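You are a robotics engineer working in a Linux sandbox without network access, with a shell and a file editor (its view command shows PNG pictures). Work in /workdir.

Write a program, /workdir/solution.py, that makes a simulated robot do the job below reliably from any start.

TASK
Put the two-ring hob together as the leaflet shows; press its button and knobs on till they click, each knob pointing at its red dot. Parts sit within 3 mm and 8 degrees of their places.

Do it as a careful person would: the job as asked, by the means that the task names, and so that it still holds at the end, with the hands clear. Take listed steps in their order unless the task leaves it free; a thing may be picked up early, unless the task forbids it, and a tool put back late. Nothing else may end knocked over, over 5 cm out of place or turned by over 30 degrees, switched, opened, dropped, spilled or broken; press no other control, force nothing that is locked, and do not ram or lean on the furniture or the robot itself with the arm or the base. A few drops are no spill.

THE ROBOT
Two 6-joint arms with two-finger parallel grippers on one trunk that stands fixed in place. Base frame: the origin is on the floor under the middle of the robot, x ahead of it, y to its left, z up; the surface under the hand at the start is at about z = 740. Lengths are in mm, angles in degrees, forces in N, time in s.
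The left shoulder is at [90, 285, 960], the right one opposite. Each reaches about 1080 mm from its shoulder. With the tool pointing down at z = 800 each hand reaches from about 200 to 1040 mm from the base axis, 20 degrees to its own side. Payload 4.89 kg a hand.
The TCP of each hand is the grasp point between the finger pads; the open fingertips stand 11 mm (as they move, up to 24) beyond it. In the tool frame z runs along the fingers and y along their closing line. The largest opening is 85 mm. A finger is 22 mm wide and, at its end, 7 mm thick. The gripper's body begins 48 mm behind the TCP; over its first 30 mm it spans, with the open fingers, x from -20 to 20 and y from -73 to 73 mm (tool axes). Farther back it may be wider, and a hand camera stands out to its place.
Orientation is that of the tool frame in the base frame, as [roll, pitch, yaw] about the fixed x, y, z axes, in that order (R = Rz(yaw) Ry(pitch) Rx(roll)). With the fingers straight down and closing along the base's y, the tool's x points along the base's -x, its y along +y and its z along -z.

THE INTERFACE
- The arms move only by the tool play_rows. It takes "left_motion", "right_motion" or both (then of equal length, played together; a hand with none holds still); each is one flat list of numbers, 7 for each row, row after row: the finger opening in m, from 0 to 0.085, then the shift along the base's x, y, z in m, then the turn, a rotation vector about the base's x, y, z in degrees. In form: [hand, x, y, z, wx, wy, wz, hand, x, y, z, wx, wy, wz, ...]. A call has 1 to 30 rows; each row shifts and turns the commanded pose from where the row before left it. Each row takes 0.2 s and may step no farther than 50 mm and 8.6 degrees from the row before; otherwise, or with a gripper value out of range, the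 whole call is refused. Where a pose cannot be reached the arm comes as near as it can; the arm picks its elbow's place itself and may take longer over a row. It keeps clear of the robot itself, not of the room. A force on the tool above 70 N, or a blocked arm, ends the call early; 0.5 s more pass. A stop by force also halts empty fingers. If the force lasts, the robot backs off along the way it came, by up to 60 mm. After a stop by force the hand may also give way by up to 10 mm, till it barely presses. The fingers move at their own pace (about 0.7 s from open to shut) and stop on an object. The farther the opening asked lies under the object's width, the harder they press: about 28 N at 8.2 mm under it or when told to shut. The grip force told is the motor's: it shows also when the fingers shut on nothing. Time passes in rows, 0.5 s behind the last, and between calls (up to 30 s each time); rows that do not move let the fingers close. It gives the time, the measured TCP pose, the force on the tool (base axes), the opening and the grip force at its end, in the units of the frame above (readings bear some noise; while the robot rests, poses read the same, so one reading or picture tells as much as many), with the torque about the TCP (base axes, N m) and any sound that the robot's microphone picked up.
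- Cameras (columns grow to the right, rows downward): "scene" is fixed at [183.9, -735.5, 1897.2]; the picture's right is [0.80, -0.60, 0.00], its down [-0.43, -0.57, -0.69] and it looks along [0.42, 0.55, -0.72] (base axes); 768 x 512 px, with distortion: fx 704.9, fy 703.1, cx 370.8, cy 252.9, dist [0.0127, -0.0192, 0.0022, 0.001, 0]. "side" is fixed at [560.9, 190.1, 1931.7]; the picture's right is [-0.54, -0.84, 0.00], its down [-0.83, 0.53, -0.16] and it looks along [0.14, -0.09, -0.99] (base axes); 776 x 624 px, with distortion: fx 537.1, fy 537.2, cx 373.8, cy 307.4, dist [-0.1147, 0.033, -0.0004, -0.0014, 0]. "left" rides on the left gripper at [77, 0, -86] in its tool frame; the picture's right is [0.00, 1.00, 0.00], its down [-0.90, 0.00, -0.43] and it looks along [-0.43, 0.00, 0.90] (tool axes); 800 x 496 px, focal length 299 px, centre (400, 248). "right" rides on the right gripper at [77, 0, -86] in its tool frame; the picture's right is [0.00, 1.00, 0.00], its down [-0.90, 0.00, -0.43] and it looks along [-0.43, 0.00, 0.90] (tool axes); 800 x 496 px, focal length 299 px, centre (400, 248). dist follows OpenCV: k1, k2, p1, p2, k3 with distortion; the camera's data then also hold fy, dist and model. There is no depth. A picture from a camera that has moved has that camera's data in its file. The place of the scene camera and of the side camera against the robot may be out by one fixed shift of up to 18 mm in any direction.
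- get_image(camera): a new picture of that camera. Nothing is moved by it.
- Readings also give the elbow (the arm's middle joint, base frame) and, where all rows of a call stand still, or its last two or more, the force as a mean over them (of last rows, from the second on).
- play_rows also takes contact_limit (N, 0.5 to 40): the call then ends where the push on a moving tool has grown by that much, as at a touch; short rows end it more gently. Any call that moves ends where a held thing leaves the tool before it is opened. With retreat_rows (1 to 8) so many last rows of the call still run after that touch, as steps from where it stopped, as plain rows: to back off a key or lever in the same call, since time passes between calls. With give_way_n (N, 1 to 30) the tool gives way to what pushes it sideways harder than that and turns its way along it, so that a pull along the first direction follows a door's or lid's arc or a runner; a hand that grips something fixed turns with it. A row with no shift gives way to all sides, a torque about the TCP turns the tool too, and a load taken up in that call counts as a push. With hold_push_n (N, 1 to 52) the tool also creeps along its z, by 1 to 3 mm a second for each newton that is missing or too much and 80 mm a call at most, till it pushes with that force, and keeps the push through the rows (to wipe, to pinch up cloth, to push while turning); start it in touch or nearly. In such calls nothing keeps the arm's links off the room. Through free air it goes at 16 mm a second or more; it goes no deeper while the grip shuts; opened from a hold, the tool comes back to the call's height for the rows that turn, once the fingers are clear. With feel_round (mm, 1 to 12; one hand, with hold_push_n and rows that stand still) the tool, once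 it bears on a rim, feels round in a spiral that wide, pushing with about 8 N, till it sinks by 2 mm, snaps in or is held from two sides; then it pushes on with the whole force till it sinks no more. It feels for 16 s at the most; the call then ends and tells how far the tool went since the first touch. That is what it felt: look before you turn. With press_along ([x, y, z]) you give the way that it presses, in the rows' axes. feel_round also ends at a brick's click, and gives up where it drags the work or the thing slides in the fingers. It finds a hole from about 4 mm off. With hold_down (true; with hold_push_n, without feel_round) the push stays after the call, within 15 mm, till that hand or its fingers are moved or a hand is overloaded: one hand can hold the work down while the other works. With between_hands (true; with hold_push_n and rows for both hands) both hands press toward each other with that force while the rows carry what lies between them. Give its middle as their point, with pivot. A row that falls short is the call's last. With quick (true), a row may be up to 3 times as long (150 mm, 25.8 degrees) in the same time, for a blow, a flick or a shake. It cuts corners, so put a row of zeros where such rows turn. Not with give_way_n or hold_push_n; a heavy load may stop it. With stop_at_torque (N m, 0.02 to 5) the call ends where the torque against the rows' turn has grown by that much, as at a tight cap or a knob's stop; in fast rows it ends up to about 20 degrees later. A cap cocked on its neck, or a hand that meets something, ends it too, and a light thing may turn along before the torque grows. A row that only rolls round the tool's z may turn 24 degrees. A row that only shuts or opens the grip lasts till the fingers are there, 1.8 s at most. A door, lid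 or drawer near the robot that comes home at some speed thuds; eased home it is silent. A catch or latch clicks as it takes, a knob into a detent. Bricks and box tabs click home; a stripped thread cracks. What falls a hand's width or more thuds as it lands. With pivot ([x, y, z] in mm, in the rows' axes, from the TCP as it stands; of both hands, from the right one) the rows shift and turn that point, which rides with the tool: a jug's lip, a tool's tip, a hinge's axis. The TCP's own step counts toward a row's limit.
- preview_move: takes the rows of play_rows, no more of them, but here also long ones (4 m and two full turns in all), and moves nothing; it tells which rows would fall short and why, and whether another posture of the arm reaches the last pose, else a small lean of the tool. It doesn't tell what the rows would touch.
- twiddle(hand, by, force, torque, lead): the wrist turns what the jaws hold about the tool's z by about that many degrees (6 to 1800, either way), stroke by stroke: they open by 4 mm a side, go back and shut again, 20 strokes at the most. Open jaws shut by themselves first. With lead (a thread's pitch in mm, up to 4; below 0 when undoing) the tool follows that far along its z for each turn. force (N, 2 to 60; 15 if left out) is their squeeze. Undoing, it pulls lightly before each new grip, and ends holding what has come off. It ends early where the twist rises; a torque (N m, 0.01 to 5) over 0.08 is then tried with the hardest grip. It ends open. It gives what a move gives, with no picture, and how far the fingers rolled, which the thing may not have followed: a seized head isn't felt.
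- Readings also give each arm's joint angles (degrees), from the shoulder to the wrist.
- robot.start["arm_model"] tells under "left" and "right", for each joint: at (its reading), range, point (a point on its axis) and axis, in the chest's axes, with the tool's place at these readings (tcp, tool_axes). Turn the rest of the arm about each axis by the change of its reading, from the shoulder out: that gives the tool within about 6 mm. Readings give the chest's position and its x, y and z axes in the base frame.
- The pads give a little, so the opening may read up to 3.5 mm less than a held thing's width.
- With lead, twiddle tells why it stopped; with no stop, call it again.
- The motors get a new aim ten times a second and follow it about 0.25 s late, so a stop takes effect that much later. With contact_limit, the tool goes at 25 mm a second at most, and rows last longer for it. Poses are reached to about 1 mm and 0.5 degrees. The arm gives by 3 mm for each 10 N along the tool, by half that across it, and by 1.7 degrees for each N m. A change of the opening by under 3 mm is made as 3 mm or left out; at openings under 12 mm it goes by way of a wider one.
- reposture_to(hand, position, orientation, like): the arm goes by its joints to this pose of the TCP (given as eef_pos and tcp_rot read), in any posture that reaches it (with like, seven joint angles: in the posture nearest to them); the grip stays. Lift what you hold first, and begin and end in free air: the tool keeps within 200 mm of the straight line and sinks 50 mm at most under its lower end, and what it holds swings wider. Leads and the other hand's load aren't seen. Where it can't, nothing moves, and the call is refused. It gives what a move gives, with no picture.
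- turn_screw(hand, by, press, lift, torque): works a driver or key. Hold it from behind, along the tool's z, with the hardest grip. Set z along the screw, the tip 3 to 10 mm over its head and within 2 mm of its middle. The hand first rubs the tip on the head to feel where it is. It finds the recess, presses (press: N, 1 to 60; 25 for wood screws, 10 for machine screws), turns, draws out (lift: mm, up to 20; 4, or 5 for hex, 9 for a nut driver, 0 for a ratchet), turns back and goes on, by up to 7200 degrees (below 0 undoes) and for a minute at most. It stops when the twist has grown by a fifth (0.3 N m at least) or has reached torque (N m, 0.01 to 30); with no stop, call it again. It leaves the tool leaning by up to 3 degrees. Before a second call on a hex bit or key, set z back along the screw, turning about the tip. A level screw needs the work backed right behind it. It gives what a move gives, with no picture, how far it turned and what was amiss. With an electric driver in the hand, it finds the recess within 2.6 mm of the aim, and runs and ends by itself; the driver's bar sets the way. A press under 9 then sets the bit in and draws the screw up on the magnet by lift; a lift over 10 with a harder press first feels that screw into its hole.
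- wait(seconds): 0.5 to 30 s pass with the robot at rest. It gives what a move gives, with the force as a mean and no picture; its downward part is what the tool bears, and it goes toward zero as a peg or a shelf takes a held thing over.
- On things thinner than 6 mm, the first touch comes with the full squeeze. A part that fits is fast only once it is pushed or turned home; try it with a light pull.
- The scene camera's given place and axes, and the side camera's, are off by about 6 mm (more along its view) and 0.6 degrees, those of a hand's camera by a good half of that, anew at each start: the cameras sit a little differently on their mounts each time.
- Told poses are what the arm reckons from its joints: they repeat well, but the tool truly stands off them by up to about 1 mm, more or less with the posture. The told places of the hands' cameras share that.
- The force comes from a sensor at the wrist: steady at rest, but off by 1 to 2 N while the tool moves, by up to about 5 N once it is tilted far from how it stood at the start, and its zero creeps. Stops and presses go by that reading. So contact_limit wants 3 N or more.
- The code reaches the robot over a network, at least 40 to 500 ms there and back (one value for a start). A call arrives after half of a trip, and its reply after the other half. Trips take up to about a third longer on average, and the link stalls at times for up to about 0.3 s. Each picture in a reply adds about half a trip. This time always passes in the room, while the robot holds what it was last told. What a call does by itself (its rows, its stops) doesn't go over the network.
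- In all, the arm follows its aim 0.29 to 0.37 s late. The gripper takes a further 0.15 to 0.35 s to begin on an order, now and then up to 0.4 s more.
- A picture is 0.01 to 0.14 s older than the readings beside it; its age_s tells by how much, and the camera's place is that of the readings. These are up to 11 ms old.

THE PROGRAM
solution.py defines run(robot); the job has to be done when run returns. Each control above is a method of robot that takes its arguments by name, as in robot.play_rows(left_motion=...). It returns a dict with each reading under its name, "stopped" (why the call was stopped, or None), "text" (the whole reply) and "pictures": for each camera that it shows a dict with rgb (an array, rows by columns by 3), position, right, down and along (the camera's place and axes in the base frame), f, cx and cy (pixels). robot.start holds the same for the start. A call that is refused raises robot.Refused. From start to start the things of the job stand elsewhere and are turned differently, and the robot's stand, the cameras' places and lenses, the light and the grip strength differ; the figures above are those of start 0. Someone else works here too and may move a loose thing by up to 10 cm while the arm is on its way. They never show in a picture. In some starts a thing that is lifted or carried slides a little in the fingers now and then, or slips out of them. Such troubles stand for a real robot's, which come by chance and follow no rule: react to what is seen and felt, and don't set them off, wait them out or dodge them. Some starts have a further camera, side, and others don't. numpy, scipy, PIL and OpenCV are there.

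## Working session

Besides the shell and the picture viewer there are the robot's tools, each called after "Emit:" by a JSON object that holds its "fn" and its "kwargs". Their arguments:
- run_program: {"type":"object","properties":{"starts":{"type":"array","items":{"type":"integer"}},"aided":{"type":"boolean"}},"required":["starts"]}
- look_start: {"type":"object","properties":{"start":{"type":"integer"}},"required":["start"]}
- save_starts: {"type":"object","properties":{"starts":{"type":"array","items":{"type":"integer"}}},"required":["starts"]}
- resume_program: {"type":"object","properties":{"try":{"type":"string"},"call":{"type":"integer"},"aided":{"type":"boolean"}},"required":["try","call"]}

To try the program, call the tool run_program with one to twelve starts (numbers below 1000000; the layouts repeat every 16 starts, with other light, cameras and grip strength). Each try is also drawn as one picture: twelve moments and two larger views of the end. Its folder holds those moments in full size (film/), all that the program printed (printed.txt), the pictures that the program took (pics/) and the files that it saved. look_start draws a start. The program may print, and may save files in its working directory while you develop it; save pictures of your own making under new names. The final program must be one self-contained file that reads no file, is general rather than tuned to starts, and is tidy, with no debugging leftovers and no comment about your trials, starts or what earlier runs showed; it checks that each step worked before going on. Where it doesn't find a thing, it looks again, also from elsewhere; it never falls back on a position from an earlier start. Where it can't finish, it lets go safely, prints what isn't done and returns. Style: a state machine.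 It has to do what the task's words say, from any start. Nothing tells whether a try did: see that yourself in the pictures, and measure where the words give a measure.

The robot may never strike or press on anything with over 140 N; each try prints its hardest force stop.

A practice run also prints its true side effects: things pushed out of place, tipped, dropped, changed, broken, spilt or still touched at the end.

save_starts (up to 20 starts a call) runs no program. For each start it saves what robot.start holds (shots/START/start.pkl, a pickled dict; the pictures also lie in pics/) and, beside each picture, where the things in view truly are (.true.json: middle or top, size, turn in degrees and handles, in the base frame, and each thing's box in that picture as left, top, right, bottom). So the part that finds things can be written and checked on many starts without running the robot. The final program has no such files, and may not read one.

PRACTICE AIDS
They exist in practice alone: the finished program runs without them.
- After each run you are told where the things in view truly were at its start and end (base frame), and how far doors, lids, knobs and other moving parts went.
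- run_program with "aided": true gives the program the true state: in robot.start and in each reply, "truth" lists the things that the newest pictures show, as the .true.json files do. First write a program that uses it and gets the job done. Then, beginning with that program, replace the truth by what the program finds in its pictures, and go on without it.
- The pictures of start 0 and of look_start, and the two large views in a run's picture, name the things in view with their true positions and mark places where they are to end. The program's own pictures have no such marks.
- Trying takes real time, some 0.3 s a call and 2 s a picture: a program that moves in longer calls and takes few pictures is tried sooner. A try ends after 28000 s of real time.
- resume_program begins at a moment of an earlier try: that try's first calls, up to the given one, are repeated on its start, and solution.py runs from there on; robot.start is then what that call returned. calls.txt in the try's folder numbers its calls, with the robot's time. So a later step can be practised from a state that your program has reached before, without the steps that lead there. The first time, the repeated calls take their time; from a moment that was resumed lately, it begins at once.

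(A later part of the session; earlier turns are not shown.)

```bash
cd /workdir; cat src/9_job.py
```

```text
# ---------------------------------------------------------------- the job

MOST_FAILURES = 15  # for each part
OVERVIEWS = ((690, 60, 1110), (760, 160, 1100), (600, -60, 1120), (780, -40, 1080))
CALIBRATION_VIEWS = ((200, -15, 200), (150, 0, 190), (95, 12, 190), (15, 12, 200), (15, 32, 190))
SURVEY_SPOTS = ((-200, 100), (-190, 380), (-20, 370), (130, 350))
SEARCH_SIDES = ((15, 18), (70, 25), (-10, 5), (130, 10))
CLOSE_SIDES = ((15, 18), (90, 45), (90, -12), (15, 45), (170, -12), (170, 40))
MOST_AIMS = 6
PUSHES = (25, 30, 36)


class Assembly:
    """The state machine. Each state does one step, checks it and returns the next state."""

    def __init__(self, robot):
        self.robot = robot
        self.arms = [Arm(robot, "left"), Arm(robot, "right")]
        self.arm = self.bench = self.slot = self.plan = None
        self.held = None    # the frame of the part in the hand, in the tool's frame
        self.shunned = []   # grasps that didn't work, as (arm, pose)
        self.failures = self.detours = self.searches = self.aims = 0
        self.last_seen = None   # where a part was before it went missing

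    def run(self):
        state = self.locate_hob
        while state:
            try:
                state = state()
            except (Trouble, self.robot.Refused) as trouble:
                print(f"{self.slot.name if self.slot else 'hob'}: {trouble}")
                self.dev('TROUBLE', str(trouble))  # DEV
                self.failures += 1
                state = self.recover if self.failures <= MOST_FAILURES else self.give_up
        undone = [slot.name for slot in SLOTS if not self.bench or slot not in self.bench.fitted]
        print("Not done: " + ", ".join(undone) if undone else "The hob is put together.")

    def dev(self, *a):  # DEV
        print(f"[{self.arm.reply['clock']:.0f} #{self.robot.calls}]", *[np.round(x, 1) if isinstance(x, np.ndarray) else round(x, 2) if isinstance(x, float) else x for x in a], file=open('dev.txt', 'a'))  # DEV

    # ------------------------------------------------------------ getting about

    def park(self, arm):
        goal = Pose(vec(480, arm.sign * 520, 1060), -arm.sign * 120)
        if norm(arm.pose.p - goal.p) > 10:
            self.travel(arm, goal)

    def use(self, arm):
        """Makes this the working arm, with the other one out of its way."""
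        for other in self.arms:
            if other is not arm:
                self.park(other)
        self.arm = arm
        if self.bench:
            self.bench.hob = arm.hob or self.bench.hob

    def travel(self, arm, goal):
        part = self.plan.part if self.held else None
        load = Part(part.kind, self.held).points() if part else ()
        waypoints = route(self.bench, arm, goal, load, part) if self.bench else [goal]
        if waypoints is None:
            raise Trouble(f"the {arm.side} arm has no free way")
        for waypoint in waypoints:
            arm.move(waypoint, 30 if part else 45)

    def look_from(self, arm, pose):
        if pose is None:
            raise Trouble(f"the {arm.side} hand has no room to look from")
        self.use(arm)
        arm.opening = FULL_OPENING
        self.travel(arm, pose)
        return arm.look()

    def hob_in(self, view, part):
        """The hob's frame as this picture has it, free of the arm's own error at this pose."""
        hidden = [other for other in self.bench.parts() if other not in self.bench.loose] + [part]
        view = view.without(piece for other in hidden for piece in other.pieces())
        frame, share, _ = fit_edges([view], plate_edges, self.bench.hob, [1.2, 1.2, 0.7, 0, 0, 0.15], (5, 3, 1.5))
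        self.dev('   hob', self.bench.hob.local(frame.p), round(frame.yaw - self.bench.hob.yaw, 2), round(share, 2))  # DEV
        return frame if share > 0.5 else self.bench.hob

    def holds(self):
        width = self.slot.kind.width
        return 0.95 * width - 4 < self.arm.width < width + 3

    def pose_for(self, frame, near_yaw):
        """The tool's pose that brings the held part to a frame."""
        return Pose.of(frame @ self.held.inverse(), near_yaw)

    def upright(self, seat, yaw):
        """A seat turned about its axis as near to a yaw as the part allows."""
        period = self.slot.kind.period if self.plan.slot else 0
        return level(seat.p, yaw + (wrap(seat.yaw - yaw, period) if period else 0))

    def measure_held(self):
        """The part in the fingers and the hob, both from one picture."""
        arm = self.arm
        if not self.holds():
            raise Trouble("the part slipped out of the fingers")
        view = arm.look()
        part = fit_held(view, self.slot.kind, arm.tool, self.held)
        self.dev('   in hand', arm.tool.local(part.frame.p) - self.held.p, part.frame.lean, round(part.share, 2), round(part.in_sight, 2), arm.width)  # DEV
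        if part.share > SEEN:
            self.held = arm.tool.inverse() @ part.frame
        elif self.plan.slot:
            raise Trouble("the part can't be made out in the fingers")
        return arm.tool @ self.held, self.hob_in(view, part)

    # ------------------------------------------------------------ states: getting to know the table

    def locate_hob(self):
        for place, arm in itertools.product(OVERVIEWS, self.arms):
            self.use(arm)
            arm.move(Pose(vec(*place) * (1, arm.sign, 1), -arm.sign * 180, -12))
            hob = find_hob(arm.look(), TABLE_ABOUT + PLATE_HEIGHT)
            if hob:
                self.bench = Bench(hob)
                return self.calibrate
        raise Trouble("it isn't in sight")

    def calibrate(self):
        """Each arm feels the plate's height, then fits its camera's mount and the hob to views from all round."""
        for arm in (arm for arm in self.arms if arm.hob is None):
            self.use(arm)
            spot = Pose(self.bench.hob(vec(-95, arm.sign * 145, 0)), -arm.sign * 180)
            arm.opening = 20
            self.travel(arm, spot.shifted(70 * UP))
            if not arm.move(spot, 3, TOUCH):
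                raise Trouble("its plate wasn't felt")
            hob = level(np.r_[self.bench.hob.p[:2], arm.tool.p[2] - tip_reach(20)], self.bench.hob.yaw)
            arm.move(spot.shifted(120 * UP))
            arm.opening = FULL_OPENING
            views, middle = [], hob(vec(-10, arm.sign * 50, 0))
            for offset, tilt, height in CALIBRATION_VIEWS:
                arm.move(arm.viewpoint(middle, arm.outward(middle, offset), tilt, height))
                views.append(arm.look())
            sightings = [(view, marks) for view in views if len(marks := find_marks(view, hob, 9)) >= 2]
            if len(sightings) < 3:
                raise Trouble("too few of its holes were seen")
            hob, mount, miss = fit_hob(*zip(*sightings), hob, arm.mount, [20, 20, 0.3, 5], [3, 3, 3, 0.35, 0.35, 0.35])
            if miss > 0.5:
                raise Trouble("its holes don't fit the pictures")
            arm.hob, arm.mount = hob, mount
            self.dev(arm.side, 'hob', hob.p, mount, round(miss, 2))  # DEV
            self.robot.keep(arm.side, (hob.p, hob.yaw, mount))  # DEV
            self.survey(arm)
        for arm in reversed(self.arms):
            if any(self.bench.missing(kind) > 0 for kind in KINDS):
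                self.survey(arm, SEARCH_SIDES[1])
        return self.choose

    def survey_spots(self, arm):
        return [arm.hob(vec(x, arm.sign * y, -PLATE_HEIGHT)) for x, y in SURVEY_SPOTS]

    def survey(self, arm, side=SEARCH_SIDES[0]):
        for spot in self.survey_spots(arm):
            self.bench.observe(self.look_from(arm, vantage(self.bench, arm, spot, 330, *side)), spot, 265)

    def search(self):
        """Looks for a missing part: where it was last, then over the table and the hob, each time from another side."""
        bench, kind = self.bench, self.slot.kind
        if self.searches == len(SEARCH_SIDES):
            return self.give_up
        side = SEARCH_SIDES[self.searches]
        self.searches += 1
        looks = [(arm, spot) for arm in self.arms
                 for spot in self.survey_spots(arm) + [arm.hob(vec(-20, arm.sign * 90, -PLATE_HEIGHT))]]
        if self.last_seen is not None:
            looks.sort(key=lambda look: norm(look[1] - self.last_seen))
            looks.insert(0, (self.arm, np.r_[self.last_seen[:2], bench.table]))
        for arm, spot in looks:
            if pose := vantage(bench, arm, spot, 300, *side):
                view = self.look_from(arm, pose)
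                bench.forget_vanished(view, spot, 220)
                bench.observe(view, spot, 220, but=kind)
                if any(map(self.inspect, bench.suspects(view, kind, spot, 200))):
                    self.searches = 0
                    return self.choose
        raise Trouble("the part isn't in sight")

    def inspect(self, suspect):
        """Looks closely from three sides whether this is the missing part, and how it lies."""
        bench, kind = self.bench, suspect.kind
        arm = min(self.arms, key=lambda arm: norm(arm.base - suspect.middle) - 80 * (arm is self.arm))
        poses = filter(None, (vantage(bench, arm, suspect.middle, 140 + kind.radius, *side) for side in CLOSE_SIDES))
        poses = sorted(poses, key=lambda pose: -round(in_sight(bench, suspect, pose), 1))[:3]
        views = [self.look_from(arm, pose) for pose in sorted(poses, key=lambda pose: abs(pose.yaw - arm.pose.yaw))]
        if suspect.points()[:, 2].max() < bench.hob.p[2] + 5:
            views = [bench.table_in(view) for view in views]
        part = next(filter(bench.could_lie, make_out(views, suspect)), None) if len(views) > 1 else None
        self.dev('NOTE suspect', suspect.middle, round(suspect.frame.tilt), round(suspect.share, 2), '->', *((part.middle, round(part.frame.tilt), round(part.share, 2), round(part.evidence)) if part else ()))  # DEV
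        if part is None or part.share < 0.65:
            return False
        if kind is COLLAR and part.frame.tilt > 90:
            part.frame = turned_over(part)
        if not part.fallen:
            part.frame = with_yaw(views[0], kind, part.frame)
        if bench.stands_on_table(part):
            part.frame = level(np.r_[part.frame.p[:2], bench.table], part.frame.yaw)
        bench.put(part)
        return True

    # ------------------------------------------------------------ states: one part

    def choose(self):
        """Plans the leaflet's next step."""
        bench = self.bench
        slot = next((slot for slot in SLOTS if slot not in bench.fitted), None)
        if slot is None:
            return self.finish
        if slot is not self.slot:
            self.slot, self.shunned, self.last_seen = slot, [], None
            self.failures = self.detours = self.searches = 0
        parts = sorted((part for part in bench.loose if part.kind is slot.kind), key=lambda part: -part.merit)
        parts = parts[:len(parts) + min(bench.missing(slot.kind), 0)]
        if not parts:
            return self.search
        parts.sort(key=lambda part: (part.frame.p[2] < bench.hob.p[2] - 20,
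                                     -bench.hob.local(part.frame.p)[1] * slot.seat.p[1]))
        plans = (plan_for(bench, self.arms, part, slot, self.shunned, self.detours < 2) for part in parts)
        self.plan = next(filter(None, plans), None)
        if self.plan is None:
            self.shunned = []
            self.lose(parts[0], parts[0].frame.p)
            raise Trouble("no grasp of the part is free")
        p = self.plan; self.dev(slot.name, p.arm.side, 'STAGE' * (not p.slot), 'yaw', p.pick.pose.yaw, p.place.pose.yaw, 'tilt', p.pick.pose.tilt, p.place.pose.tilt, 'cost', p.cost)  # DEV
        return self.approach

    def approach(self):
        """Hovers over the part and makes sure that it is still there, with room for the fingers."""
        plan, arm, kind = self.plan, self.plan.arm, self.slot.kind
        self.use(arm)
        arm.opening = open_for(kind)
        self.travel(arm, plan.pick.hover)
        view, known = arm.look(), plan.part.frame
        standing = self.bench.stands_on_table(plan.part)
        part = fit_nearby(view, plan.part, 0 if standing else 1.5)
        self.dev('   seen', part.frame.p - known.p, wrap(part.frame.yaw - known.yaw), round(part.share, 2), round(part.in_sight, 2))  # DEV
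        self.bench.forget(plan.part)
        if part.share < (SEEN if has_finish(self.bench.table_in(view), kind, part.frame, standing) else SURE):
            self.lose(plan.part, known.p)
            raise Trouble("the part is no longer where it was")
        self.bench.observe(view.without(part.pieces()), known.p, kind.radius + 70)
        self.bench.loose = [other for other in self.bench.loose if not (standing and overlap(other, part))] + [part]
        yaw = plan.pick.pose.yaw + (wrap(part.frame.yaw - known.yaw) if kind.period and not part.fallen else 0)
        pick = picking(self.bench, arm, part, yaw, plan.pick.pose.tilt, plan.lowest)
        if pick is None:
            raise Trouble("the grasp is no longer free")
        self.plan = replace(plan, part=part, pick=pick)
        return self.grasp

    def grasp(self):
        plan, arm, kind = self.plan, self.arm, self.slot.kind
        pose = plan.pick.pose
        self.travel(arm, plan.pick.hover)
        if not arm.move(pose.shifted(plan.pick.out * 0.06), 4, TOUCH):
            arm.nudge(pose.p - arm.tool.p, 2)
        if norm(arm.tool.p - pose.p) > 2.5:
            arm.move(plan.pick.hover, 15)
            raise Trouble("the hand met something on its way down")
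        arm.grip(0)
        loosely = 0.5 if self.bench.stands_on_table(plan.part) else 3
        part = plan.part if plan.part.fallen else fit_nearby(arm.look(), plan.part, loosely)
        self.dev('   grip', arm.width, 'moved', arm.tool.local(part.frame.p) - arm.tool.local(plan.part.frame.p), round(part.share, 2), 'miss', arm.tool.p - pose.p)  # DEV
        if not self.holds() or part.share < SEEN:
            arm.grip(open_for(kind))
            arm.move(plan.pick.hover, 15)
            raise Trouble("the fingers didn't close on the part as planned")
        self.held = arm.tool.inverse() @ part.frame
        arm.move(plan.pick.hover, 10)
        return self.carry

    def carry(self):
        plan = self.plan
        if plan.part.fallen:
            self.travel(self.arm, plan.place.hover)
            plan.goal = plan.place.pose.frame @ self.held
            return self.lower
        plan.goal = self.upright(plan.goal, (plan.place.pose.frame @ self.held).yaw)
        self.travel(self.arm, self.pose_for(plan.goal.shifted(plan.place.out), plan.place.pose.yaw))
        self.aims = 0
        return self.align

    def align(self):
        """Lines the part up over its seat, by one picture of both."""
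        plan, arm, slot = self.plan, self.arm, self.plan.slot
        frame, hob = self.measure_held()
        seat = plan.goal
        if slot:
            below = self.bench.fitted[slot.on].p - slot.on.seat.p if slot.on else 0
            seat = hob @ slot.seat.shifted(below * vec(0.7, 0.7, 0))
        plan.goal = self.upright(seat, frame.yaw)
        home = self.pose_for(plan.goal, arm.pose.yaw)
        if slot and (frame.tilt > 15 or not arm.reaches(home, 2, 1)
                     or clearance(self.bench, arm, [home], open_for(slot.kind), (), plan.part, False) < -0.5):
            raise Trouble("the part has shifted too far in the fingers")
        arm.move(home.shifted((frame.p[2] - plan.goal.p[2]) * UP), 10)
        return self.lower

    def lower(self):
        """Goes down in stages that each correct the aim, and on till the part comes to rest."""
        arm, goal = self.arm, self.plan.goal
        entry = self.plan.slot.entry if self.plan.slot else 0
        arm.sounds = ""

        def to_go():
            return goal.p - arm.tool(self.held.p)

        for rise in (entry + 10, entry + 6, entry + 2.5):
            if to_go()[2] + rise < -2 and arm.nudge(to_go() + rise * UP, 4):
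                break
            self.dev('   stage', to_go())  # DEV
        for _ in range(4):
            before = arm.tool.p[2]
            arm.nudge(to_go() * (0.5, 0.5, 1) - 6 * UP, 1.5)
            self.dev('   touch at', -to_go(), vec(*arm.reply[arm.side + '_contact_force']), arm.reply['stopped'] is not None, arm.sounds)  # DEV
            if to_go()[2] > -1.2 or arm.tool.p[2] > before - 1:
                break
        return self.verify if self.plan.slot else self.release

    def verify(self):
        """Looks whether the part, still held, is down on its seat; if not, lifts it for another aim."""
        arm, slot = self.arm, self.slot
        frame, hob = self.measure_held()
        seat = hob @ slot.seat
        off = frame.p - seat.p
        turned = wrap(frame.yaw - seat.yaw, slot.kind.period) if slot.kind.period else 0
        self.dev('   seated', off, frame.lean, turned)  # DEV
        if "snap" in arm.sounds:
            return self.release
        if off[2] < (3.5 if slot.clicks else 2) and norm(off[:2]) < 3.5 and frame.tilt < 4.5 and abs(turned) < 4:
            if norm(off[:2]) > 1 and not slot.clicks:
                arm.nudge(-off * (1, 1, 0), 1, 2 * TOUCH)
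            return self.click if slot.clicks else self.release
        self.aims += 1
        self.dev('NOTE another aim')  # DEV
        if self.aims % 2:
            return self.feel
        arm.move(arm.pose.shifted(max(slot.entry + 13 - off[2], 8) * UP), 8)
        if self.aims == MOST_AIMS:
            raise Trouble("the part doesn't go onto its seat")
        return self.align

    def feel(self):
        """Circles the part on the edge that it has caught on, till it sinks in."""
        self.arm.push(9, feel_round=2.5)
        self.dev('NOTE felt', self.arm.tool(self.held.p) - self.plan.goal.p, vec(*self.arm.reply[self.arm.side + '_contact_force']), self.arm.sounds, self.arm.reply['stopped'])  # DEV
        return self.verify

    def click(self):
        for force in PUSHES:
            self.arm.push(force)
            self.dev('   pushed', self.arm.tool(self.held.p) - self.plan.goal.p, vec(*self.arm.reply[self.arm.side + '_contact_force']), self.arm.sounds)  # DEV
            if "snap" in self.arm.sounds:
                return self.release
        self.arm.move(self.arm.pose.shifted(STANDOFF * UP), 10)
        raise Trouble("the part doesn't click")

    def release(self):
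        plan, arm = self.plan, self.arm
        plan.part.frame = arm.tool @ self.held
        arm.grip(open_for(plan.part.kind))
        self.held = None
        arm.move(arm.pose.shifted(STANDOFF * UP), 15)
        if plan.slot:
            return self.check
        self.detours += 1
        self.lose(plan.part, plan.part.middle)
        return self.search if self.detours < MOST_FAILURES else self.give_up

    def check(self):
        """Makes sure that the part sits in its place now that the hand is off it."""
        arm, slot, part = self.arm, self.slot, self.plan.part
        for side in (None, (30, 15), (110, 15)):
            view = arm.look() if side is None else self.look_from(arm, vantage(self.bench, arm, part.frame.p, 220, *side))
            hob = self.hob_in(view, part)
            seen = fit_part([view], slot.kind, self.upright(hob @ slot.seat, part.frame.yaw), 2, 0.5, 1, (6, 3, 1.5))
            on_hob = hob.inverse() @ seen.frame
            self.dev('   placed', on_hob.p - slot.seat.p, on_hob.lean, on_hob.yaw, round(seen.share, 2))  # DEV
            if seen.share > SEEN:
                if norm(on_hob.p - slot.seat.p) > 2.8 and not slot.clicks:
                    part.frame = seen.frame
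                    raise Trouble("the part sits beside its place")
                self.bench.forget(part)
                self.bench.fitted[slot] = on_hob
                return self.choose
        self.lose(part, part.frame.p)
        raise Trouble("the part isn't seen in its place")

    # ------------------------------------------------------------ states: trouble and the end

    def lose(self, part, place):
        self.bench.forget(part)
        self.last_seen = place

    def recover(self):
        """Frees the hand, then takes the job up again where it stands, with another grasp."""
        arm, plan = self.arm, self.plan
        if self.bench is None:
            return self.locate_hob
        if plan:
            self.shunned.append((plan.arm, plan.pick.pose))
        if self.held and self.holds():
            return self.set_aside if plan.slot else self.let_go
        if self.held:
            self.lose(plan.part, arm.tool(self.held.p))
        self.held = self.plan = None
        arm.move(arm.raised(arm.pose, arm.pose.p[2] + 25), 15)
        if not all(arm.hob for arm in self.arms):
            return self.calibrate
        return self.search if self.slot and self.bench.missing(self.slot.kind) > 0 else self.choose

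    def set_aside(self):
        """Takes the held part to a free spot on the table, to be grasped afresh."""
        plan, arm = self.plan, self.arm
        yaw = (arm.tool @ self.held).yaw
        for spot, swing in itertools.product(free_spots(self.bench, plan.part, self.slot), (0, 30, -30, 60, -60, 90, -90)):
            goal = level(spot.p, yaw + swing)
            place = placing(self.bench, arm, plan.part, self.pose_for(goal, arm.pose.yaw + swing))
            if place:
                self.plan = replace(plan, place=place, goal=goal, slot=None)
                return self.carry
        return self.let_go

    def let_go(self):
        """Lowers the held part straight down till it rests on something, and takes the hand off it."""
        arm, start = self.arm, self.arm.pose
        arm.move(start.shifted((self.bench.table - 5 - arm.tool(self.held.p)[2]) * UP), 4, TOUCH)
        self.lose(self.plan.part, arm.tool(self.held.p))
        arm.grip(open_for(self.slot.kind))
        self.held = None
        arm.move(start, 15)
        return self.recover

    def give_up(self):
        if self.held and self.holds():
            with contextlib.suppress(Trouble, self.robot.Refused):
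                self.let_go()
        return self.finish

    def finish(self):
        """Takes both hands well away from the work."""
        for arm in self.arms:
            with contextlib.suppress(Trouble, self.robot.Refused):
                self.park(arm)


def run(robot):
    robot = Logged(robot)  # DEV
    Assembly(robot).run()
```

Emit:
{"fn": "run_program", "kwargs": {"starts": [1,11]}}

```text
start 1: the program ran to its end; ended at 2290 s after 1202 calls; force stops 0; side effects: stove cap large was dropped, not set down; stove cap small was dropped, not set down; stove burner large was dropped, not set down; picture: runs/023_start1/film.png
truly, at the start (base frame, mm): drip dish middle [778.0, 448.0, 747.0], turned -116.0 degrees; large burner middle [1069.0, -294.0, 753.0], turned 81.0 degrees; large flame ring middle [871.0, 248.0, 747.0], turned -89.0 degrees; large burner cap middle [734.0, -291.0, 747.0], turned -79.0 degrees; pan support middle [973.0, 390.0, 775.0], turned 38.0 degrees; knob collar middle [753.0, 299.0, 744.0], turned -73.0 degrees; drip dish middle [751.0, -415.0, 747.0], turned 110.0 degrees; small burner middle [947.0, 250.0, 753.0], turned -99.0 degrees; small flame ring middle [900.0, -251.0, 747.0], turned 47.0 degrees; small burner cap middle [753.0, 190.0, 747.0], turned 42.0 degrees; pan support middle [931.0, -373.0, 775.0], turned -93.0 degrees; knob collar middle [751.0, -139.0, 744.0], turned 12.0 degrees; gas knob middle [713.0, 58.0, 754.0], turned 130.0 degrees; gas knob middle [698.0, -58.0, 754.0], turned 115.0 degrees; igniter button middle [774.0, 64.0, 748.0], turned -75.0 degrees
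truly, at the end (base frame, mm): drip dish middle [938.0, 102.0, 817.0], turned -134.0 degrees; large burner middle [938.0, 101.0, 827.0], turned 84.0 degrees; large flame ring middle [937.0, 101.0, 843.0], turned -57.0 degrees; large burner cap middle [938.0, 102.0, 852.0], turned -48.0 degrees; pan support middle [938.0, 102.0, 837.0], turned 1.0 degrees; knob collar middle [834.0, 77.0, 814.0], turned -88.0 degrees; drip dish middle [938.0, -90.0, 817.0], turned 136.0 degrees; small burner middle [938.0, -90.0, 827.0], turned -113.0 degrees; small flame ring middle [938.0, -90.0, 843.0], turned 4.0 degrees; small burner cap middle [939.0, -90.0, 852.0], turned 58.0 degrees; pan support middle [938.0, -90.0, 837.0], turned -90.0 degrees; knob collar middle [834.0, -67.0, 814.0], turned 9.0 degrees; gas knob middle [834.0, 77.0, 833.0], turned -91.0 degrees; gas knob middle [834.0, -67.0, 833.0], turned -93.0 degrees; igniter button middle [834.0, 5.0, 819.0], turned -94.0 degrees
left drip dish: dropped
right drip dish: dropped
large burner: dropped
small burner: the left arm stopped in row 5 (left hand): the held thing left the tool; the commanded pose is now the measured one
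small burner: dropped
large flame ring: dropped
small flame ring: the right arm stopped in row 2 (right hand): the held thing left the tool; the commanded pose is now the measured one
large cap: dropped
small cap: dropped
left pan support: dropped
left pan support: the left arm stopped in row 4 (left hand): the held thing left the tool; the commanded pose is now the measured one
right pan support: the right arm stopped in row 3 (right hand): the held thing left the tool; the commanded pose is now the measured one
left knob collar: dropped
right knob collar: dropped
left knob: dropped
right knob: dropped
right knob: the right arm stopped in row 15 (right hand): the held thing left the tool; the commanded pose is now the measured one
right knob: the right arm stopped in row 12 (right hand): the held thing left the tool; the commanded pose is now the measured one
igniter button: dropped
The hob is put together.

start 11: the program ran to its end; ended at 2272 s after 1273 calls; force stops 0; side effects: stove crown large was dropped, not set down; stove cap small was dropped, not set down; stove crown small was dropped, not set down; picture: runs/023_start11/film.png
truly, at the start (base frame, mm): drip dish middle [597.0, 369.0, 747.0], turned -173.0 degrees; large burner middle [795.0, -361.0, 753.0], turned -100.0 degrees; large flame ring middle [774.0, 155.0, 747.0], turned -6.0 degrees; large burner cap middle [515.0, -365.0, 747.0], turned -21.0 degrees; pan support middle [845.0, 297.0, 775.0], turned -91.0 degrees; knob collar middle [539.0, -42.0, 744.0], turned -108.0 degrees; drip dish middle [612.0, -521.0, 747.0], turned 162.0 degrees; small burner middle [670.0, 180.0, 753.0], turned -149.0 degrees; small flame ring middle [656.0, -394.0, 747.0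], turned 18.0 degrees; small burner cap middle [518.0, 43.0, 747.0], turned 122.0 degrees; pan support middle [781.0, -493.0, 775.0], turned 100.0 degrees; knob collar middle [558.0, -203.0, 744.0], turned -78.0 degrees; gas knob middle [475.0, -102.0, 754.0], turned 28.0 degrees; gas knob middle [497.0, -184.0, 754.0], turned 87.0 degrees; igniter button middle [556.0, -127.0, 748.0], turned 106.0 degrees; two-ring hob middle [722.0, -95.0, 786.0], turned -90.0 degrees
truly, at the end (base frame, mm): drip dish middle [739.0, 2.0, 817.0], turned 154.0 degrees; large burner middle [738.0, 1.0, 827.0], turned -152.0 degrees; large flame ring middle [738.0, 1.0, 843.0], turned -12.0 degrees; large burner cap middle [738.0, 0.0, 852.0], turned 15.0 degrees; pan support middle [738.0, 2.0, 837.0], turned -90.0 degrees; knob collar middle [634.0, -23.0, 814.0], turned -103.0 degrees; drip dish middle [738.0, -190.0, 817.0], turned -174.0 degrees; small burner middle [739.0, -190.0, 827.0], turned 89.0 degrees; small flame ring middle [738.0, -191.0, 843.0], turned 55.0 degrees; small burner cap middle [739.0, -190.0, 852.0], turned 120.0 degrees; pan support middle [739.0, -190.0, 837.0], turned 90.0 degrees; knob collar middle [635.0, -166.0, 814.0], turned -85.0 degrees; gas knob middle [634.0, -167.0, 833.0], turned -94.0 degrees; gas knob middle [634.0, -23.0, 833.0], turned -93.0 degrees; igniter button middle [634.0, -95.0, 819.0], turned 57.0 degrees; spray face middle [680.0, 630.0, 833.0], turned -90.0 degrees
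left drip dish: dropped
right drip dish: dropped
large burner: the right arm stopped in row 6 (right hand): the held thing left the tool; the commanded pose is now the measured one
large burner: dropped
large burner: the left arm stopped in row 6 (left hand): the held thing left the tool; the commanded pose is now the measured one
small burner: dropped
large flame ring: dropped
small flame ring: dropped
large cap: dropped
large cap: the fingers didn't close on the part as planned
large cap: the part is no longer where it was
small cap: dropped
left pan support: dropped
right pan support: dropped
left knob collar: dropped
right knob collar: dropped
left knob: dropped
right knob: dropped
right knob: the right arm stopped in row 4 (right hand): the held thing left the tool; the commanded pose is now the measured one
igniter button: dropped
igniter button: the left arm stopped in row 5 (left hand): the held thing left the tool; the commanded pose is now the measured one
igniter button: motion must be a list of 7 to 210 entries
The hob is put together.
```

```bash
cd /workdir; cat src/7_arm.py; grep -n -B12 -A6 "motion must" runs/023_start11/dev.txt
```

```text
# ---------------------------------------------------------------- the arms

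TOUCH = 4.0
JOINT_STEP = 0.55   # turns of the tool below this aren't worth correcting


class Trouble(Exception):
    """A step didn't work; the message says why."""


class Arm:
    """One arm: its reach, its motions and its camera."""

    def __init__(self, robot, side):
        self.robot, self.side = robot, side
        self.sign = 1 if side == "left" else -1
        model = robot.start["arm_model"][side]
        points, axes = np.array(model["point"]) + robot.start["chest position"], np.array(model["axis"])
        across = self.sign * axes[1]
        links = np.diff(points[[1, 3, 4]], axis=0)
        self.base = points[0]
        self.length = norm(links - np.outer(links @ across, across)).sum()
        self.offset = (points[0] - points[5]) @ across
        self.wrist_link = abs((points[6] - points[5]) @ axes[5])
        self.hand_length = points[5][2] - model["tcp"][2] - robot.start["chest position"][2]
        self.roll_limit = model["range"][6][1]
        self.mount = np.zeros(6)
        self.hob = None
        self.opening = FULL_OPENING
        self.sounds = ""
        self.pose = Pose(np.zeros(3), -self.sign * 180)
        self.note(robot.start)
        self.pose = Pose.of(self.tool, self.pose.yaw)

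    def note(self, reply):
        self.reply = reply  # DEV
        angles = Rotation.from_euler("xyz", reply[self.side + "_tcp_rot"], degrees=True)
        self.tool = Frame(vec(*reply[self.side + "_eef_pos"]), angles.as_matrix())
        self.pose = replace(self.pose, p=self.tool.p)
        self.width = reply[self.side + "_gripper_width"]
        self.sounds += str(reply.get("heard", ""))
        return reply

    def posture(self, pose):
        """The wrist's two centres, the reach to spare and the roll of the last joint at a pose."""
        x, _, z = pose.frame.R.T
        centre = pose.p - self.hand_length * z
        span = max(norm((centre - self.base)[:2]), self.offset + 1)
        swing = bearing(centre - self.base) + self.sign * np.degrees(np.arcsin(self.offset / span))
        across = heading(swing + 90)
        link = unit(np.cross(z, across))
        inner = centre - self.wrist_link * link + self.sign * self.offset * across
        rough = self.sign * (pose.yaw - swing) + 180
        exact = self.sign * np.degrees(np.arctan2(np.cross(link, x) @ z, -link @ x))
        return centre, inner, self.length - norm(inner - self.base), rough + wrap(exact - rough)

    def reaches(self, pose, spare=6.0, spare_roll=5.0):
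        _, _, left_over, roll = self.posture(pose)
        return left_over >= spare and abs(roll) <= self.roll_limit - spare_roll

    def unwrapped(self, yaws, point):
        """These yaws as they count within the one turn that the wrist can make over a point."""
        middle = self.outward(point, 170)
        return middle + wrap(yaws - middle)

    def outward(self, point, offset=15.0):
        """The yaw that turns the camera's side away from the shoulder, short by an offset."""
        return float(bearing(point - self.base)) - self.sign * offset

    def raised(self, pose, z):
        """The pose lifted as far toward the height z as the arm reaches."""
        heights = np.linspace(z, pose.p[2], 12)
        return next((pose.at_height(h) for h in heights if self.reaches(pose.at_height(h), 3, 1)), pose)

    def drawn_in(self, pose, distance):
        """The pose moved toward the shoulder, with the wrist eased away from the ends of its turn."""
        ease = np.clip(self.outward(pose.p, 170) - pose.yaw, -distance / 5, distance / 5)
        return replace(pose, p=pose.p - distance * heading(bearing(pose.p - self.base)), yaw=pose.yaw + ease)

    def path(self, start, goal, step, angle=8.0):
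        """Evenly spaced poses from start to goal, without the first."""
        count = max(1, int(np.ceil(max(norm(goal.p - start.p) / step, start.swing_to(goal) / angle))))
        return [start.toward(goal, (k + 1) / count) for k in range(count)]

    def play(self, rows, **options):
        motion = [float(v) for row in rows for v in (self.opening / 1000, *(row[:3] / 1000), *row[3:])]
        return self.note(self.robot.play_rows(**{self.side + "_motion": motion}, **options))

    def move(self, goal, step=40.0, touch=None):
        """Goes straight to a pose; with touch, only till that force. Returns whether it touched."""
        for _ in range(2):
            if self.stroke(goal, step, touch):
                return True
            if norm(goal.p - self.tool.p) < 5:
                return False
        self.pose = Pose.of(self.tool, goal.yaw)
        raise Trouble(f"the {self.side} arm fell short of its pose")

    def stroke(self, goal, step, touch):
        start = self.pose
        poses = self.path(start, goal, step, min(7.5, step / 4 + 1))
        slack = turn_vector(self.tool.R @ start.frame.R.T)
        slack *= norm(slack) > JOINT_STEP
        frames = [Frame(q.p, turn(slack * max(0, 1 - k / min(len(poses), 8))) @ q.frame.R)
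                  for k, q in enumerate([start] + poses)]
        rows = [np.r_[b.p - a.p, turn_vector(b.R @ a.R.T)] for a, b in zip(frames, frames[1:])]
        options = {"contact_limit": touch} if touch else {}
        for first in range(0, len(rows), 30):
            stopped = self.play(rows[first:first + 30], **options)["stopped"]
            if stopped:
                gaps = [norm(q.p - self.tool.p) + 2 * norm(turn_vector(q.frame.R @ self.tool.R.T))
                        for q in [start] + poses]
                self.pose = replace(([start] + poses)[int(np.argmin(gaps))], p=self.tool.p)
                return self.touched(stopped, touch)
        self.pose = replace(goal, p=self.tool.p)
        return False

    def nudge(self, shift, step, touch=TOUCH):
        """Shifts the tool without turning it, first sideways, till it touches; returns whether it did."""
        count = max(1, int(np.ceil(abs(shift[2]) / step)))
        rows = np.zeros((count, 6))
        rows[0, :2], rows[:, 2] = shift[:2], shift[2] / count
        return self.touched(self.play(rows, contact_limit=touch)["stopped"], touch)

    def touched(self, stopped, touch):
        """Whether a call ended at the touch that was asked for; any other stop is trouble."""
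        if stopped and not (touch and "as much as was asked" in stopped):
            raise Trouble(f"the {self.side} arm {stopped}")
        return bool(stopped)

    def push(self, force, **options):
        """Presses straight down with a force."""
        self.play([np.zeros(6)] * 8, hold_push_n=force, press_along=[0, 0, -1], **options)

    def grip(self, opening):
        self.opening = min(opening, FULL_OPENING)
        self.play([np.zeros(6)])

    def look(self):
        reply = self.robot.get_image(camera=self.side)
        return View(reply["pictures"][self.side], self.mount, self.width)

    def viewpoint(self, target, yaw, tilt, height):
        """A pose within reach whose camera, at that height over the target, has it in the free part of its picture."""
        axes = Pose(np.zeros(3), yaw, tilt).frame
        sight = axes(vec(-0.25, 0, 0.97))
        pose = Pose(target + sight * height / sight[2] - axes(CAMERA_IN_TOOL), yaw, tilt)
        while self.posture(pose)[2] < 12:
            pose = pose.shifted(-8 * heading(bearing(pose.p - self.base)))
        return pose


358-[1796 #1026]    grip 20.0 moved [-0.1 -0.4  0.1] 0.95 miss [ 0.7 -0.3 -0.2]
359-[1800 #1029] NOTE drop at [-185.1  -32.6   39.7] 2.6
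360-[1803 #1031] TROUBLE dropped
361-[1836 #1046] NOTE suspect [ 531.1 -178.9  750.8] 96 0.93 -> [ 532.6 -177.3  751.1] 98 0.9 23
362-[1836 #1046] igniter button left STAGE yaw -335.2 -101.7 tilt 60 -20 cost 10.02
363-[1854 #1052]    seen [-1.2 -1.7 -0.4] 0.07 0.84 1.0
364-[1862 #1057]    grip 18.8 moved [0. 0. 0.] 0.84 miss [ 0.4 -0.2  0.7]
365-[1864 #1058] TROUBLE the left arm stopped in row 5 (left hand): the held thing left the tool; the commanded pose is now the measured one
366-[1895 #1076] NOTE suspect [ 489.4 -221.4  746.9] 0 0.94 -> [ 490.2 -219.2  749.9] 178 0.99 50
367-[1895 #1076] igniter button left STAGE yaw -150.0 -98.15 tilt -40 70 cost 31.16
368-[1910 #1081]    seen [-2.  -2.  -1.1] 0.01 0.97 1.0
369-[1918 #1086]    grip 18.8 moved [0. 0. 0.] 0.97 miss [-0.6 -0.9 -0.3]
370:[1928 #1092] TROUBLE motion must be a list of 7 to 210 entries
371-[1964 #1110] NOTE suspect [557.9 -97.2 749.7] 92 0.9 -> [558.5 -95.4 750.7] 91 0.95 35
372-[1964 #1110] igniter button right STAGE yaw 295.26 89.64 tilt 30 70 cost 22.09
373-[1978 #1115]    seen [ 0.2 -0.8 -0. ] -0.39 1.0 1.0
374-[1985 #1119]    grip 20.0 moved [0. 0. 0.] 1.0 miss [ 0.3  0.1 -0.1]
375-[1999 #1124]    stage [-0.2 -0.1 -9.8]
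376-[2000 #1125]    stage [ 0.2 -0.  -5.6]
```

```bash
cd /workdir; cat src/8_plan.py src/6_bench.py
```

```text
# ---------------------------------------------------------------- planning

TILTS = (0, 10, 20, -10, 28, -20, 35, -30)
STANDOFF = 50.0
WRIST_RADIUS = 65.0
DETOUR_COST = 6.0


@dataclass
class Reach:
    """A tool pose at a part or at its place, the way out of it, and what speaks against it."""
    pose: Pose
    out: np.ndarray
    cost: float

    @property
    def hover(self):
        return self.pose.shifted(self.out)


@dataclass
class Plan:
    """How an arm takes a part to a slot or, without one, to a free spot on the table."""
    arm: Arm
    part: Part
    pick: Reach
    place: Reach
    goal: Frame
    slot: Slot
    lowest: float   # the height on the part down to which the fingertips go
    cost: float


def clearance(bench, arm, poses, opening, load=(), without=None, floor=True):
    """For each pose, how far the hand and its load (points in the tool's frame) are from other things."""
    shape = np.vstack([hand_points(round(opening)), np.reshape(load, (-1, 3))])
    wrists = np.array([arm.posture(pose)[:2] for pose in poses])
    return np.minimum(bench.gap(np.array([pose.frame(shape) for pose in poses]), without, floor).min(1),
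                      bench.gap(wrists, without).min(1) - WRIST_RADIUS)


def off_floor(bench, pose, opening):
    points = pose.frame(hand_points(round(opening)))
    return np.all(points[:, 2] > bench.floor(points) + 0.5)


def crowding(gaps):
    gap = np.min(gaps)
    return np.inf if gap < 1.5 else 24 / min(gap, 12) - 2


def in_sight(bench, part, pose):
    """The share of a part's rim that nothing hides from the camera at this pose."""
    rim = part.frame(circle(*part.kind.rims[0][:2], 12))
    rays = rim + np.linspace(0.03, 0.9, 20)[:, None, None] * (pose.frame(CAMERA_IN_TOOL) - rim)
    return np.mean(bench.gap(rays, part).min(0) > 0)


def vantage(bench, arm, target, height, offset, tilt):
    """A pose for looking at a target from about that height, raised till the hand is clear of things; or None."""
    poses = (arm.viewpoint(target, arm.outward(target, offset), tilt, height + more) for more in range(0, 201, 40))
    return next((pose for pose in poses if arm.reaches(pose) and clearance(bench, arm, [pose], FULL_OPENING) > 15), None)


def is_shunned(shunned, arm, pose):
    return any(other is arm and norm(failed.p - pose.p) < 25 and abs(wrap(failed.yaw - pose.yaw, 180)) < 25
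               and abs(failed.tilt - pose.tilt) < 15 for other, failed in shunned)


def picking(bench, arm, part, yaw, tilt, lowest, shunned=()):
    """The best way to take a part with this yaw and tilt, or None."""
    pose = grasp_pose(part.kind, Frame(part.middle) if part.fallen else part.frame, yaw, tilt, lowest)
    opening = open_for(part.kind)
    if is_shunned(shunned, arm, pose) or not arm.reaches(pose) or not off_floor(bench, pose, opening):
        return None
    gap = clearance(bench, arm, [pose], opening, (), part, False)
    if crowding(gap) == np.inf:
        return None
    options = []
    for slant in (0, 30, -30):
        out = STANDOFF * (UP + np.tan(np.radians(slant)) * heading(yaw))
        way = [pose.shifted(out * share) for share in (0.2, 0.4, 0.7, 1)]
        if arm.reaches(way[-1]):
            gaps = np.r_[gap, clearance(bench, arm, way, opening, pose.frame.local(part.points()), part, False)]
            hidden = 1 - in_sight(bench, part, way[-1])
            cost = crowding(gaps) + abs(slant) / 30 + (8 * hidden if hidden < 0.4 else np.inf)
            options.append(Reach(pose, out, cost))
            if options[-1].cost < 1:
                break
    return min((option for option in options if option.cost < np.inf), key=lambda option: option.cost, default=None)


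def placing(bench, arm, part, pose):
    """The way to put a part down with the tool at this pose, or None."""
    reach = Reach(pose, STANDOFF * UP, np.inf)
    if arm.reaches(pose, 10) and arm.reaches(reach.hover):
        reach.cost = crowding(clearance(bench, arm, [pose, reach.hover], open_for(part.kind), (), part, False) + 1)
    return reach if reach.cost < np.inf else None


def tilt_cost(kind, tilt):
    """Tilted pads have little hold on a low part, and a camera swung down sees badly."""
    ideal = 10 if kind is SUPPORT else 0
    return ((tilt - ideal) / (kind.band[1] - kind.band[0] + 3)) ** 2 + 0.15 * max(-tilt, 0)


def best_plan(bench, arm, part, seat, slot, shunned, ceiling=np.inf):
    """The arm's cheapest plan below the ceiling for taking a part to a seat, or None."""
    kind, best = part.kind, None
    on_table = bench.stands_on_table(part) and kind not in (DISH, SUPPORT)
    lowest = 1.5 + (max(kind.band[1] - 16, 0) if on_table and slot is None else kind.band[0])
    picks = np.arange(0, 360, 90) + part.frame.yaw if kind is SUPPORT else np.arange(0, 360, 10.0)
    if kind is KNOB:
        picks = picks[abs(wrap(picks - part.frame.yaw, 180)) < 55]
    for tilt in sorted(TILTS, key=lambda t: tilt_cost(kind, t)):
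        base = tilt_cost(kind, tilt) * (1 if slot else 0.3)
        if base >= ceiling:
            break

        @functools.lru_cache(None)
        def place_at(yaw):
            return placing(bench, arm, part, grasp_pose(kind, seat, yaw, tilt, lowest))

        for yaw in arm.unwrapped(picks, part.frame.p):
            pick = picking(bench, arm, part, yaw, tilt, lowest, shunned)
            if not pick or base + pick.cost >= ceiling:
                continue
            if slot and kind.period:
                places = yaw + seat.yaw - part.frame.yaw + np.arange(0, 360, kind.period)
            else:
                places = np.arange(0, 360, 10.0)
            natural = yaw + wrap(bearing(seat.p - arm.base) - bearing(part.frame.p - arm.base))
            for to in sorted(arm.unwrapped(places, seat.p), key=lambda to: abs(to - natural)):
                cost = base + pick.cost + abs(to - natural) / 90 + abs(yaw - arm.outward(part.frame.p, 60)) / 200
                place = place_at(round(to, 1)) if cost < ceiling else None
                if place and cost + place.cost < ceiling:
                    ceiling = cost + place.cost
                    best = Plan(arm, part, pick, place, seat, slot, lowest, ceiling)
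    return best


def free_spots(bench, part, slot):
    """Level frames on the table with room for a part and the fingers, best first for going on to the slot."""
    radius = part.kind.radius
    spots = bench.hob([(x, y, -PLATE_HEIGHT) for x in range(TABLE_FRONT + 25 + radius, -40, 20) for y in range(-400, 401, 20)])
    room = np.min([bench.gap(spots + z * UP, part, False) for z in (5, 27)], 0) - radius
    room[box_gap(bench.hob.local(spots), *BODY) < radius] = 0
    x, y, _ = bench.hob.local(spots).T
    merit = np.minimum(np.minimum(room, 45), x - TABLE_FRONT - radius) - abs(y - 0.5 * slot.seat.p[1]) / 12
    chosen = []
    for k in np.argsort(-merit):
        if room[k] > 15 and all(norm(spots[k] - other) > 60 for other in chosen + [part.frame.p]):
            chosen.append(spots[k])
    return [level(spot) for spot in chosen[:6]]


def righting_plan(bench, arms, part, slot, shunned):
    """A plan that swings a fallen part about the line between the pads, as near to upright as the hand can."""
    shape, hand = part.frame.local(part.points()), hand_points(round(part.kind.width))
    lowest = max(part.points()[:, 2].min() + 1.5 - part.middle[2], -9)
    along_axis = bearing(part.frame.R[:, 2]) + vec(0, 15, -15, 180, 195, 165)
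    yaws = np.arange(0, 360, 30.0) if part.frame.tilt > 168 else along_axis
    options = {}
    for arm, tilt in itertools.product(arms, range(-40, 61, 10)):
        picks = (picking(bench, arm, part, yaw, tilt, lowest, shunned) for yaw in arm.unwrapped(yaws, part.frame.p))
        for pick, end in itertools.product(filter(None, picks), range(-50, 71, 10)):
            held, tool = pick.pose.frame.inverse() @ part.frame, Pose(np.zeros(3), 0, end).frame
            points = (tool @ held)(shape)
            fall = max(points[:, 2].min() - tool(hand)[:, 2].min() + 1, 0)
            cost = pick.cost + max((tool @ held).tilt, 10) / 3 + fall + (tilt / 30) ** 2 + (end / 50) ** 2
            if fall < 8 and cost < options.get((arm, end), [np.inf])[0]:
                options[arm, end] = cost, pick, held, np.r_[points[:, :2].mean(0), points[:, 2].min() - fall]
    spots = free_spots(bench, part, slot)
    for (arm, end), (cost, pick, held, foot) in sorted(options.items(), key=lambda option: option[1][0]):
        for spot, offset in itertools.product(spots, (15, 55, 45, 65, 90, 130, 170)):
            yaw = arm.outward(spot.p, offset)
            pose = Pose(spot.p - turn(yaw * UP) @ foot, yaw, end)
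            if place := placing(bench, arm, part, pose):
                return Plan(arm, part, pick, place, pose.frame @ held, None, lowest, cost)
    return None


def plan_for(bench, arms, part, slot, shunned, may_detour):
    """The best plan for taking a part to its slot, or first to a better spot on the table; None if there is none."""
    if part.fallen:
        return None if part.stranded else righting_plan(bench, arms, part, slot, shunned)
    best = None
    for arm in sorted(arms, key=lambda arm: -arm.sign * slot.seat.p[1]):
        best = best_plan(bench, arm, part, bench.hob @ slot.seat, slot, shunned, best.cost - 0.5 if best else np.inf) or best
    if best and (best.cost < DETOUR_COST or not may_detour):
        return best
    for spot in free_spots(bench, part, slot):
        detour = None
        for arm in arms:
            detour = best_plan(bench, arm, part, spot, None, shunned, detour.cost if detour else np.inf) or detour
        if detour:
            return best if best and best.cost < detour.cost + DETOUR_COST / 2 else detour
    return best


def route(bench, arm, goal, load=(), without=None):
    """Waypoints from the arm's pose to the goal that keep clear of things; the lowest and shortest that do."""
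    start, opening = arm.pose, max(arm.opening, arm.width)
    at_ends = clearance(bench, arm, [start, goal], opening, load, without)

    def is_free(poses, margin, widening):
        """The margin may be less near the ends, where the hand has to come close."""
        away = norm(np.array([[(pose.p - end.p)[:2] for end in (start, goal)] for pose in poses]))
        needed = np.minimum(margin, (at_ends - 1 + widening * away).min(1))
        return np.all(clearance(bench, arm, poses, opening, load, without) >= needed)

    top = max(start.p[2], goal.p[2])
    shapes = sorted(itertools.product((0, 60, 130, 220), (0, 15, 30, 50, 75, 105, 140, 200)), key=sum)
    for (margin, widening), (pull, rise) in itertools.product(((22, 0.15), (10, 0)), shapes):
        ends = [arm.raised(pose, top + rise) for pose in (start, goal)]
        inner = [arm.drawn_in(pose, pull).at_height(top + rise) for pose in ends]
        points = [ends[0], *inner, ends[1], goal]
        points = [b for a, b in zip([start] + points, points) if norm(b.p - a.p) + a.swing_to(b) > 0.5]
        poses = [pose for a, b in zip([start] + points, points) for pose in arm.path(a, b, 15, 10)]
        if (all(arm.reaches(pose, 2, 1) for pose in poses)
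                and all(is_free(poses[k:k + 6], margin, widening) for k in range(0, len(poses), 6))):
            return points
    return None


# ---------------------------------------------------------------- what stands on the table

class Bench:
    """The hob, its leaflet's stand, the loose parts and the fitted ones."""

    def __init__(self, hob):
        self.hob = hob
        self.loose = []
        self.fitted = {}    # slot -> the part's frame on the hob

    @property
    def table(self):
        return self.hob.p[2] - PLATE_HEIGHT

    def parts(self):
        return self.loose + [Part(slot.kind, self.hob @ frame) for slot, frame in self.fitted.items()]

    def missing(self, kind):
        """How many parts of a kind are neither fitted nor known to lie about."""
        return sum(slot.kind is kind for slot in SLOTS) - sum(part.kind is kind for part in self.parts())

    def forget(self, part):
        self.loose = [other for other in self.loose if other is not part]

    def gap(self, points, without=None, floor=True):
        """How far points are from the nearest thing; with floor, from the table and the hob's plate too."""
        q = self.hob.local(points)
        slope = (LEAFLET_FOOT - q) @ turn([0, LEAFLET_LEAN, 0])[:, 0]
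        leaflet = np.max([slope, abs(q[..., 1]) - LEAFLET_HALF_WIDTH, q[..., 2] - LEAFLET_TOP, -10 - q[..., 2]], 0)
        low, high = q.reshape(-1, 3).min(0), q.reshape(-1, 3).max(0)
        gaps = [leaflet] + [box_gap(q, *box) for box in (GAS_INLET, STAND_BOARD, STAND_LEGS) + OTHER_WORK
                            if np.all(box[0] < high + 30) and np.all(box[1] > low - 30)]
        body = box_gap(q, *BODY)
        if floor:
            gaps += [body, q[..., 2] + PLATE_HEIGHT]
        else:
            gaps.append(np.where(box_gap(q[..., :2], BODY[0][:2], BODY[1][:2]) < 0, 99, body))
        if low[2] < 50:
            half = np.stack([q[..., 0], abs(q[..., 1]), q[..., 2]], -1)
            gaps += [ring_gap(half - (x, y, 0), radius, height) for x, y, radius, height in
                     ((0, POST_Y, 17, 18.5), (STEM_X, STEM_Y, 10.5, 7), (STEM_X, STEM_Y, 3, 22), (STEM_X, 0, 3.5, 12))]
        gaps += [part.gap(points) for part in self.parts() if part is not without
                 and box_gap(self.hob.local(part.frame.p), low, high) < part.kind.radius + part.kind.height + 20]
        return np.min(gaps, 0)

    def floor(self, points):
        """The height of what lies under points: the hob's plate, the stand's board or the table."""
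        q = self.hob.local(points)[..., :2]
        return self.hob.p[2] + np.max([np.where(box_gap(q, low[:2], high[:2]) < 0, high[2], -PLATE_HEIGHT)
                                       for low, high in (BODY, STAND_BOARD)], 0)

    def bears(self, points):
        """Whether points are at about the height of something that could bear a part there."""
        return (abs(self.floor(points) - points[..., 2]) < 40) & (self.hob.local(points)[..., 0] > TABLE_FRONT)

    def table_in(self, view):
        """The view with the hob, what is fitted on it and the leaflet's stand hidden."""
        bodies = [self.hob(corners(box)[1::2]) for box in (BODY, STAND_BOARD)]
        bodies += [Part(slot.kind, self.hob @ frame).points() for slot, frame in self.fitted.items()
                   if slot.kind is not SUPPORT]
        return view.without(bodies, 1)

    def stands_on_table(self, part):
        return part.frame.tilt < 6 and abs(part.frame.p[2] - self.table) < 3.5

    def could_lie(self, part):
        """Whether a part that seems to be seen rests on something, and isn't its known twin."""
        points = part.points()
        return (-10 < self.gap(points).min() < 6 and self.gap(part.middle[None]).min() > -4
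                and points[:, 2].min() > self.table - 4 - 30 * (part.kind is SUPPORT)
                and all(norm(other.middle - part.middle) > part.kind.radius
                        for other in self.parts() if other.kind is part.kind))

    def suspects(self, view, kind, centre, reach):
        """What may be a missing part in a picture: first what stands on the table, then what lies anyhow anywhere."""
        table, centre = self.table_in(view), np.r_[centre[:2], self.table]
        yield from filter(self.could_lie, find_parts(table, [kind], centre, reach))
        floors = ((table, 0), (view, PLATE_HEIGHT), (view, PLATE_HEIGHT + 25))
        fits = [fit for seen, z in floors for fit in find_tumbled(seen, kind, centre + z * UP, reach, self.bears)]
        tried = []
        for fit in sorted(fits, key=lambda fit: -fit.evidence):
            is_new = all(norm(fit.middle - other.middle) > 25 for other in tried)
            if len(tried) < 3 and fit.evidence > 3 and is_new and not fit.stranded and self.could_lie(fit):
                tried.append(fit)
                yield fit

    def observe(self, view, centre, reach, but=None):
        """Brings the standing parts, but for one kind, up to date from a picture of the table."""
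        wanted = [slot.kind for slot in SLOTS if slot not in self.fitted]
        kinds = [kind for kind in KINDS if kind in wanted]
        seen = find_parts(self.table_in(view), kinds, np.r_[centre[:2], self.table], reach)
        for part in (part for part in seen if part.kind is not but):
            rivals = [old for old in self.loose if overlap(part, old)]
            if any(old.fallen or old.merit > part.merit * (1.3 if old.kind is part.kind else 1) for old in rivals):
                continue
            self.loose = [old for old in self.loose if old not in rivals]
            alike = [old for old in self.loose if old.kind is part.kind]
            moved = [old for old in alike if old not in seen and norm(old.frame.p - part.frame.p) < 130]
            if moved and len(alike) >= wanted.count(part.kind):
                self.loose.remove(min(moved, key=lambda old: norm(old.frame.p - part.frame.p)))
            self.loose.append(part)

    def forget_vanished(self, view, centre, reach):
        """Forgets the standing parts whose places a picture shows to be empty."""
        table = self.table_in(view)
        for part in self.loose:
            if self.stands_on_table(part) and norm((part.frame.p - centre)[:2]) < reach:
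                fit = fit_nearby(table, part, 0)
                if fit.in_sight > 0.9 and fit.share < SEEN:
                    self.forget(part)

    def put(self, part):
        """Enters a part that has just been looked at closely; what it cuts through can't be there any more."""
        self.loose = [old for old in self.loose if old.gap(part.points()).min() > -3] + [part]
```

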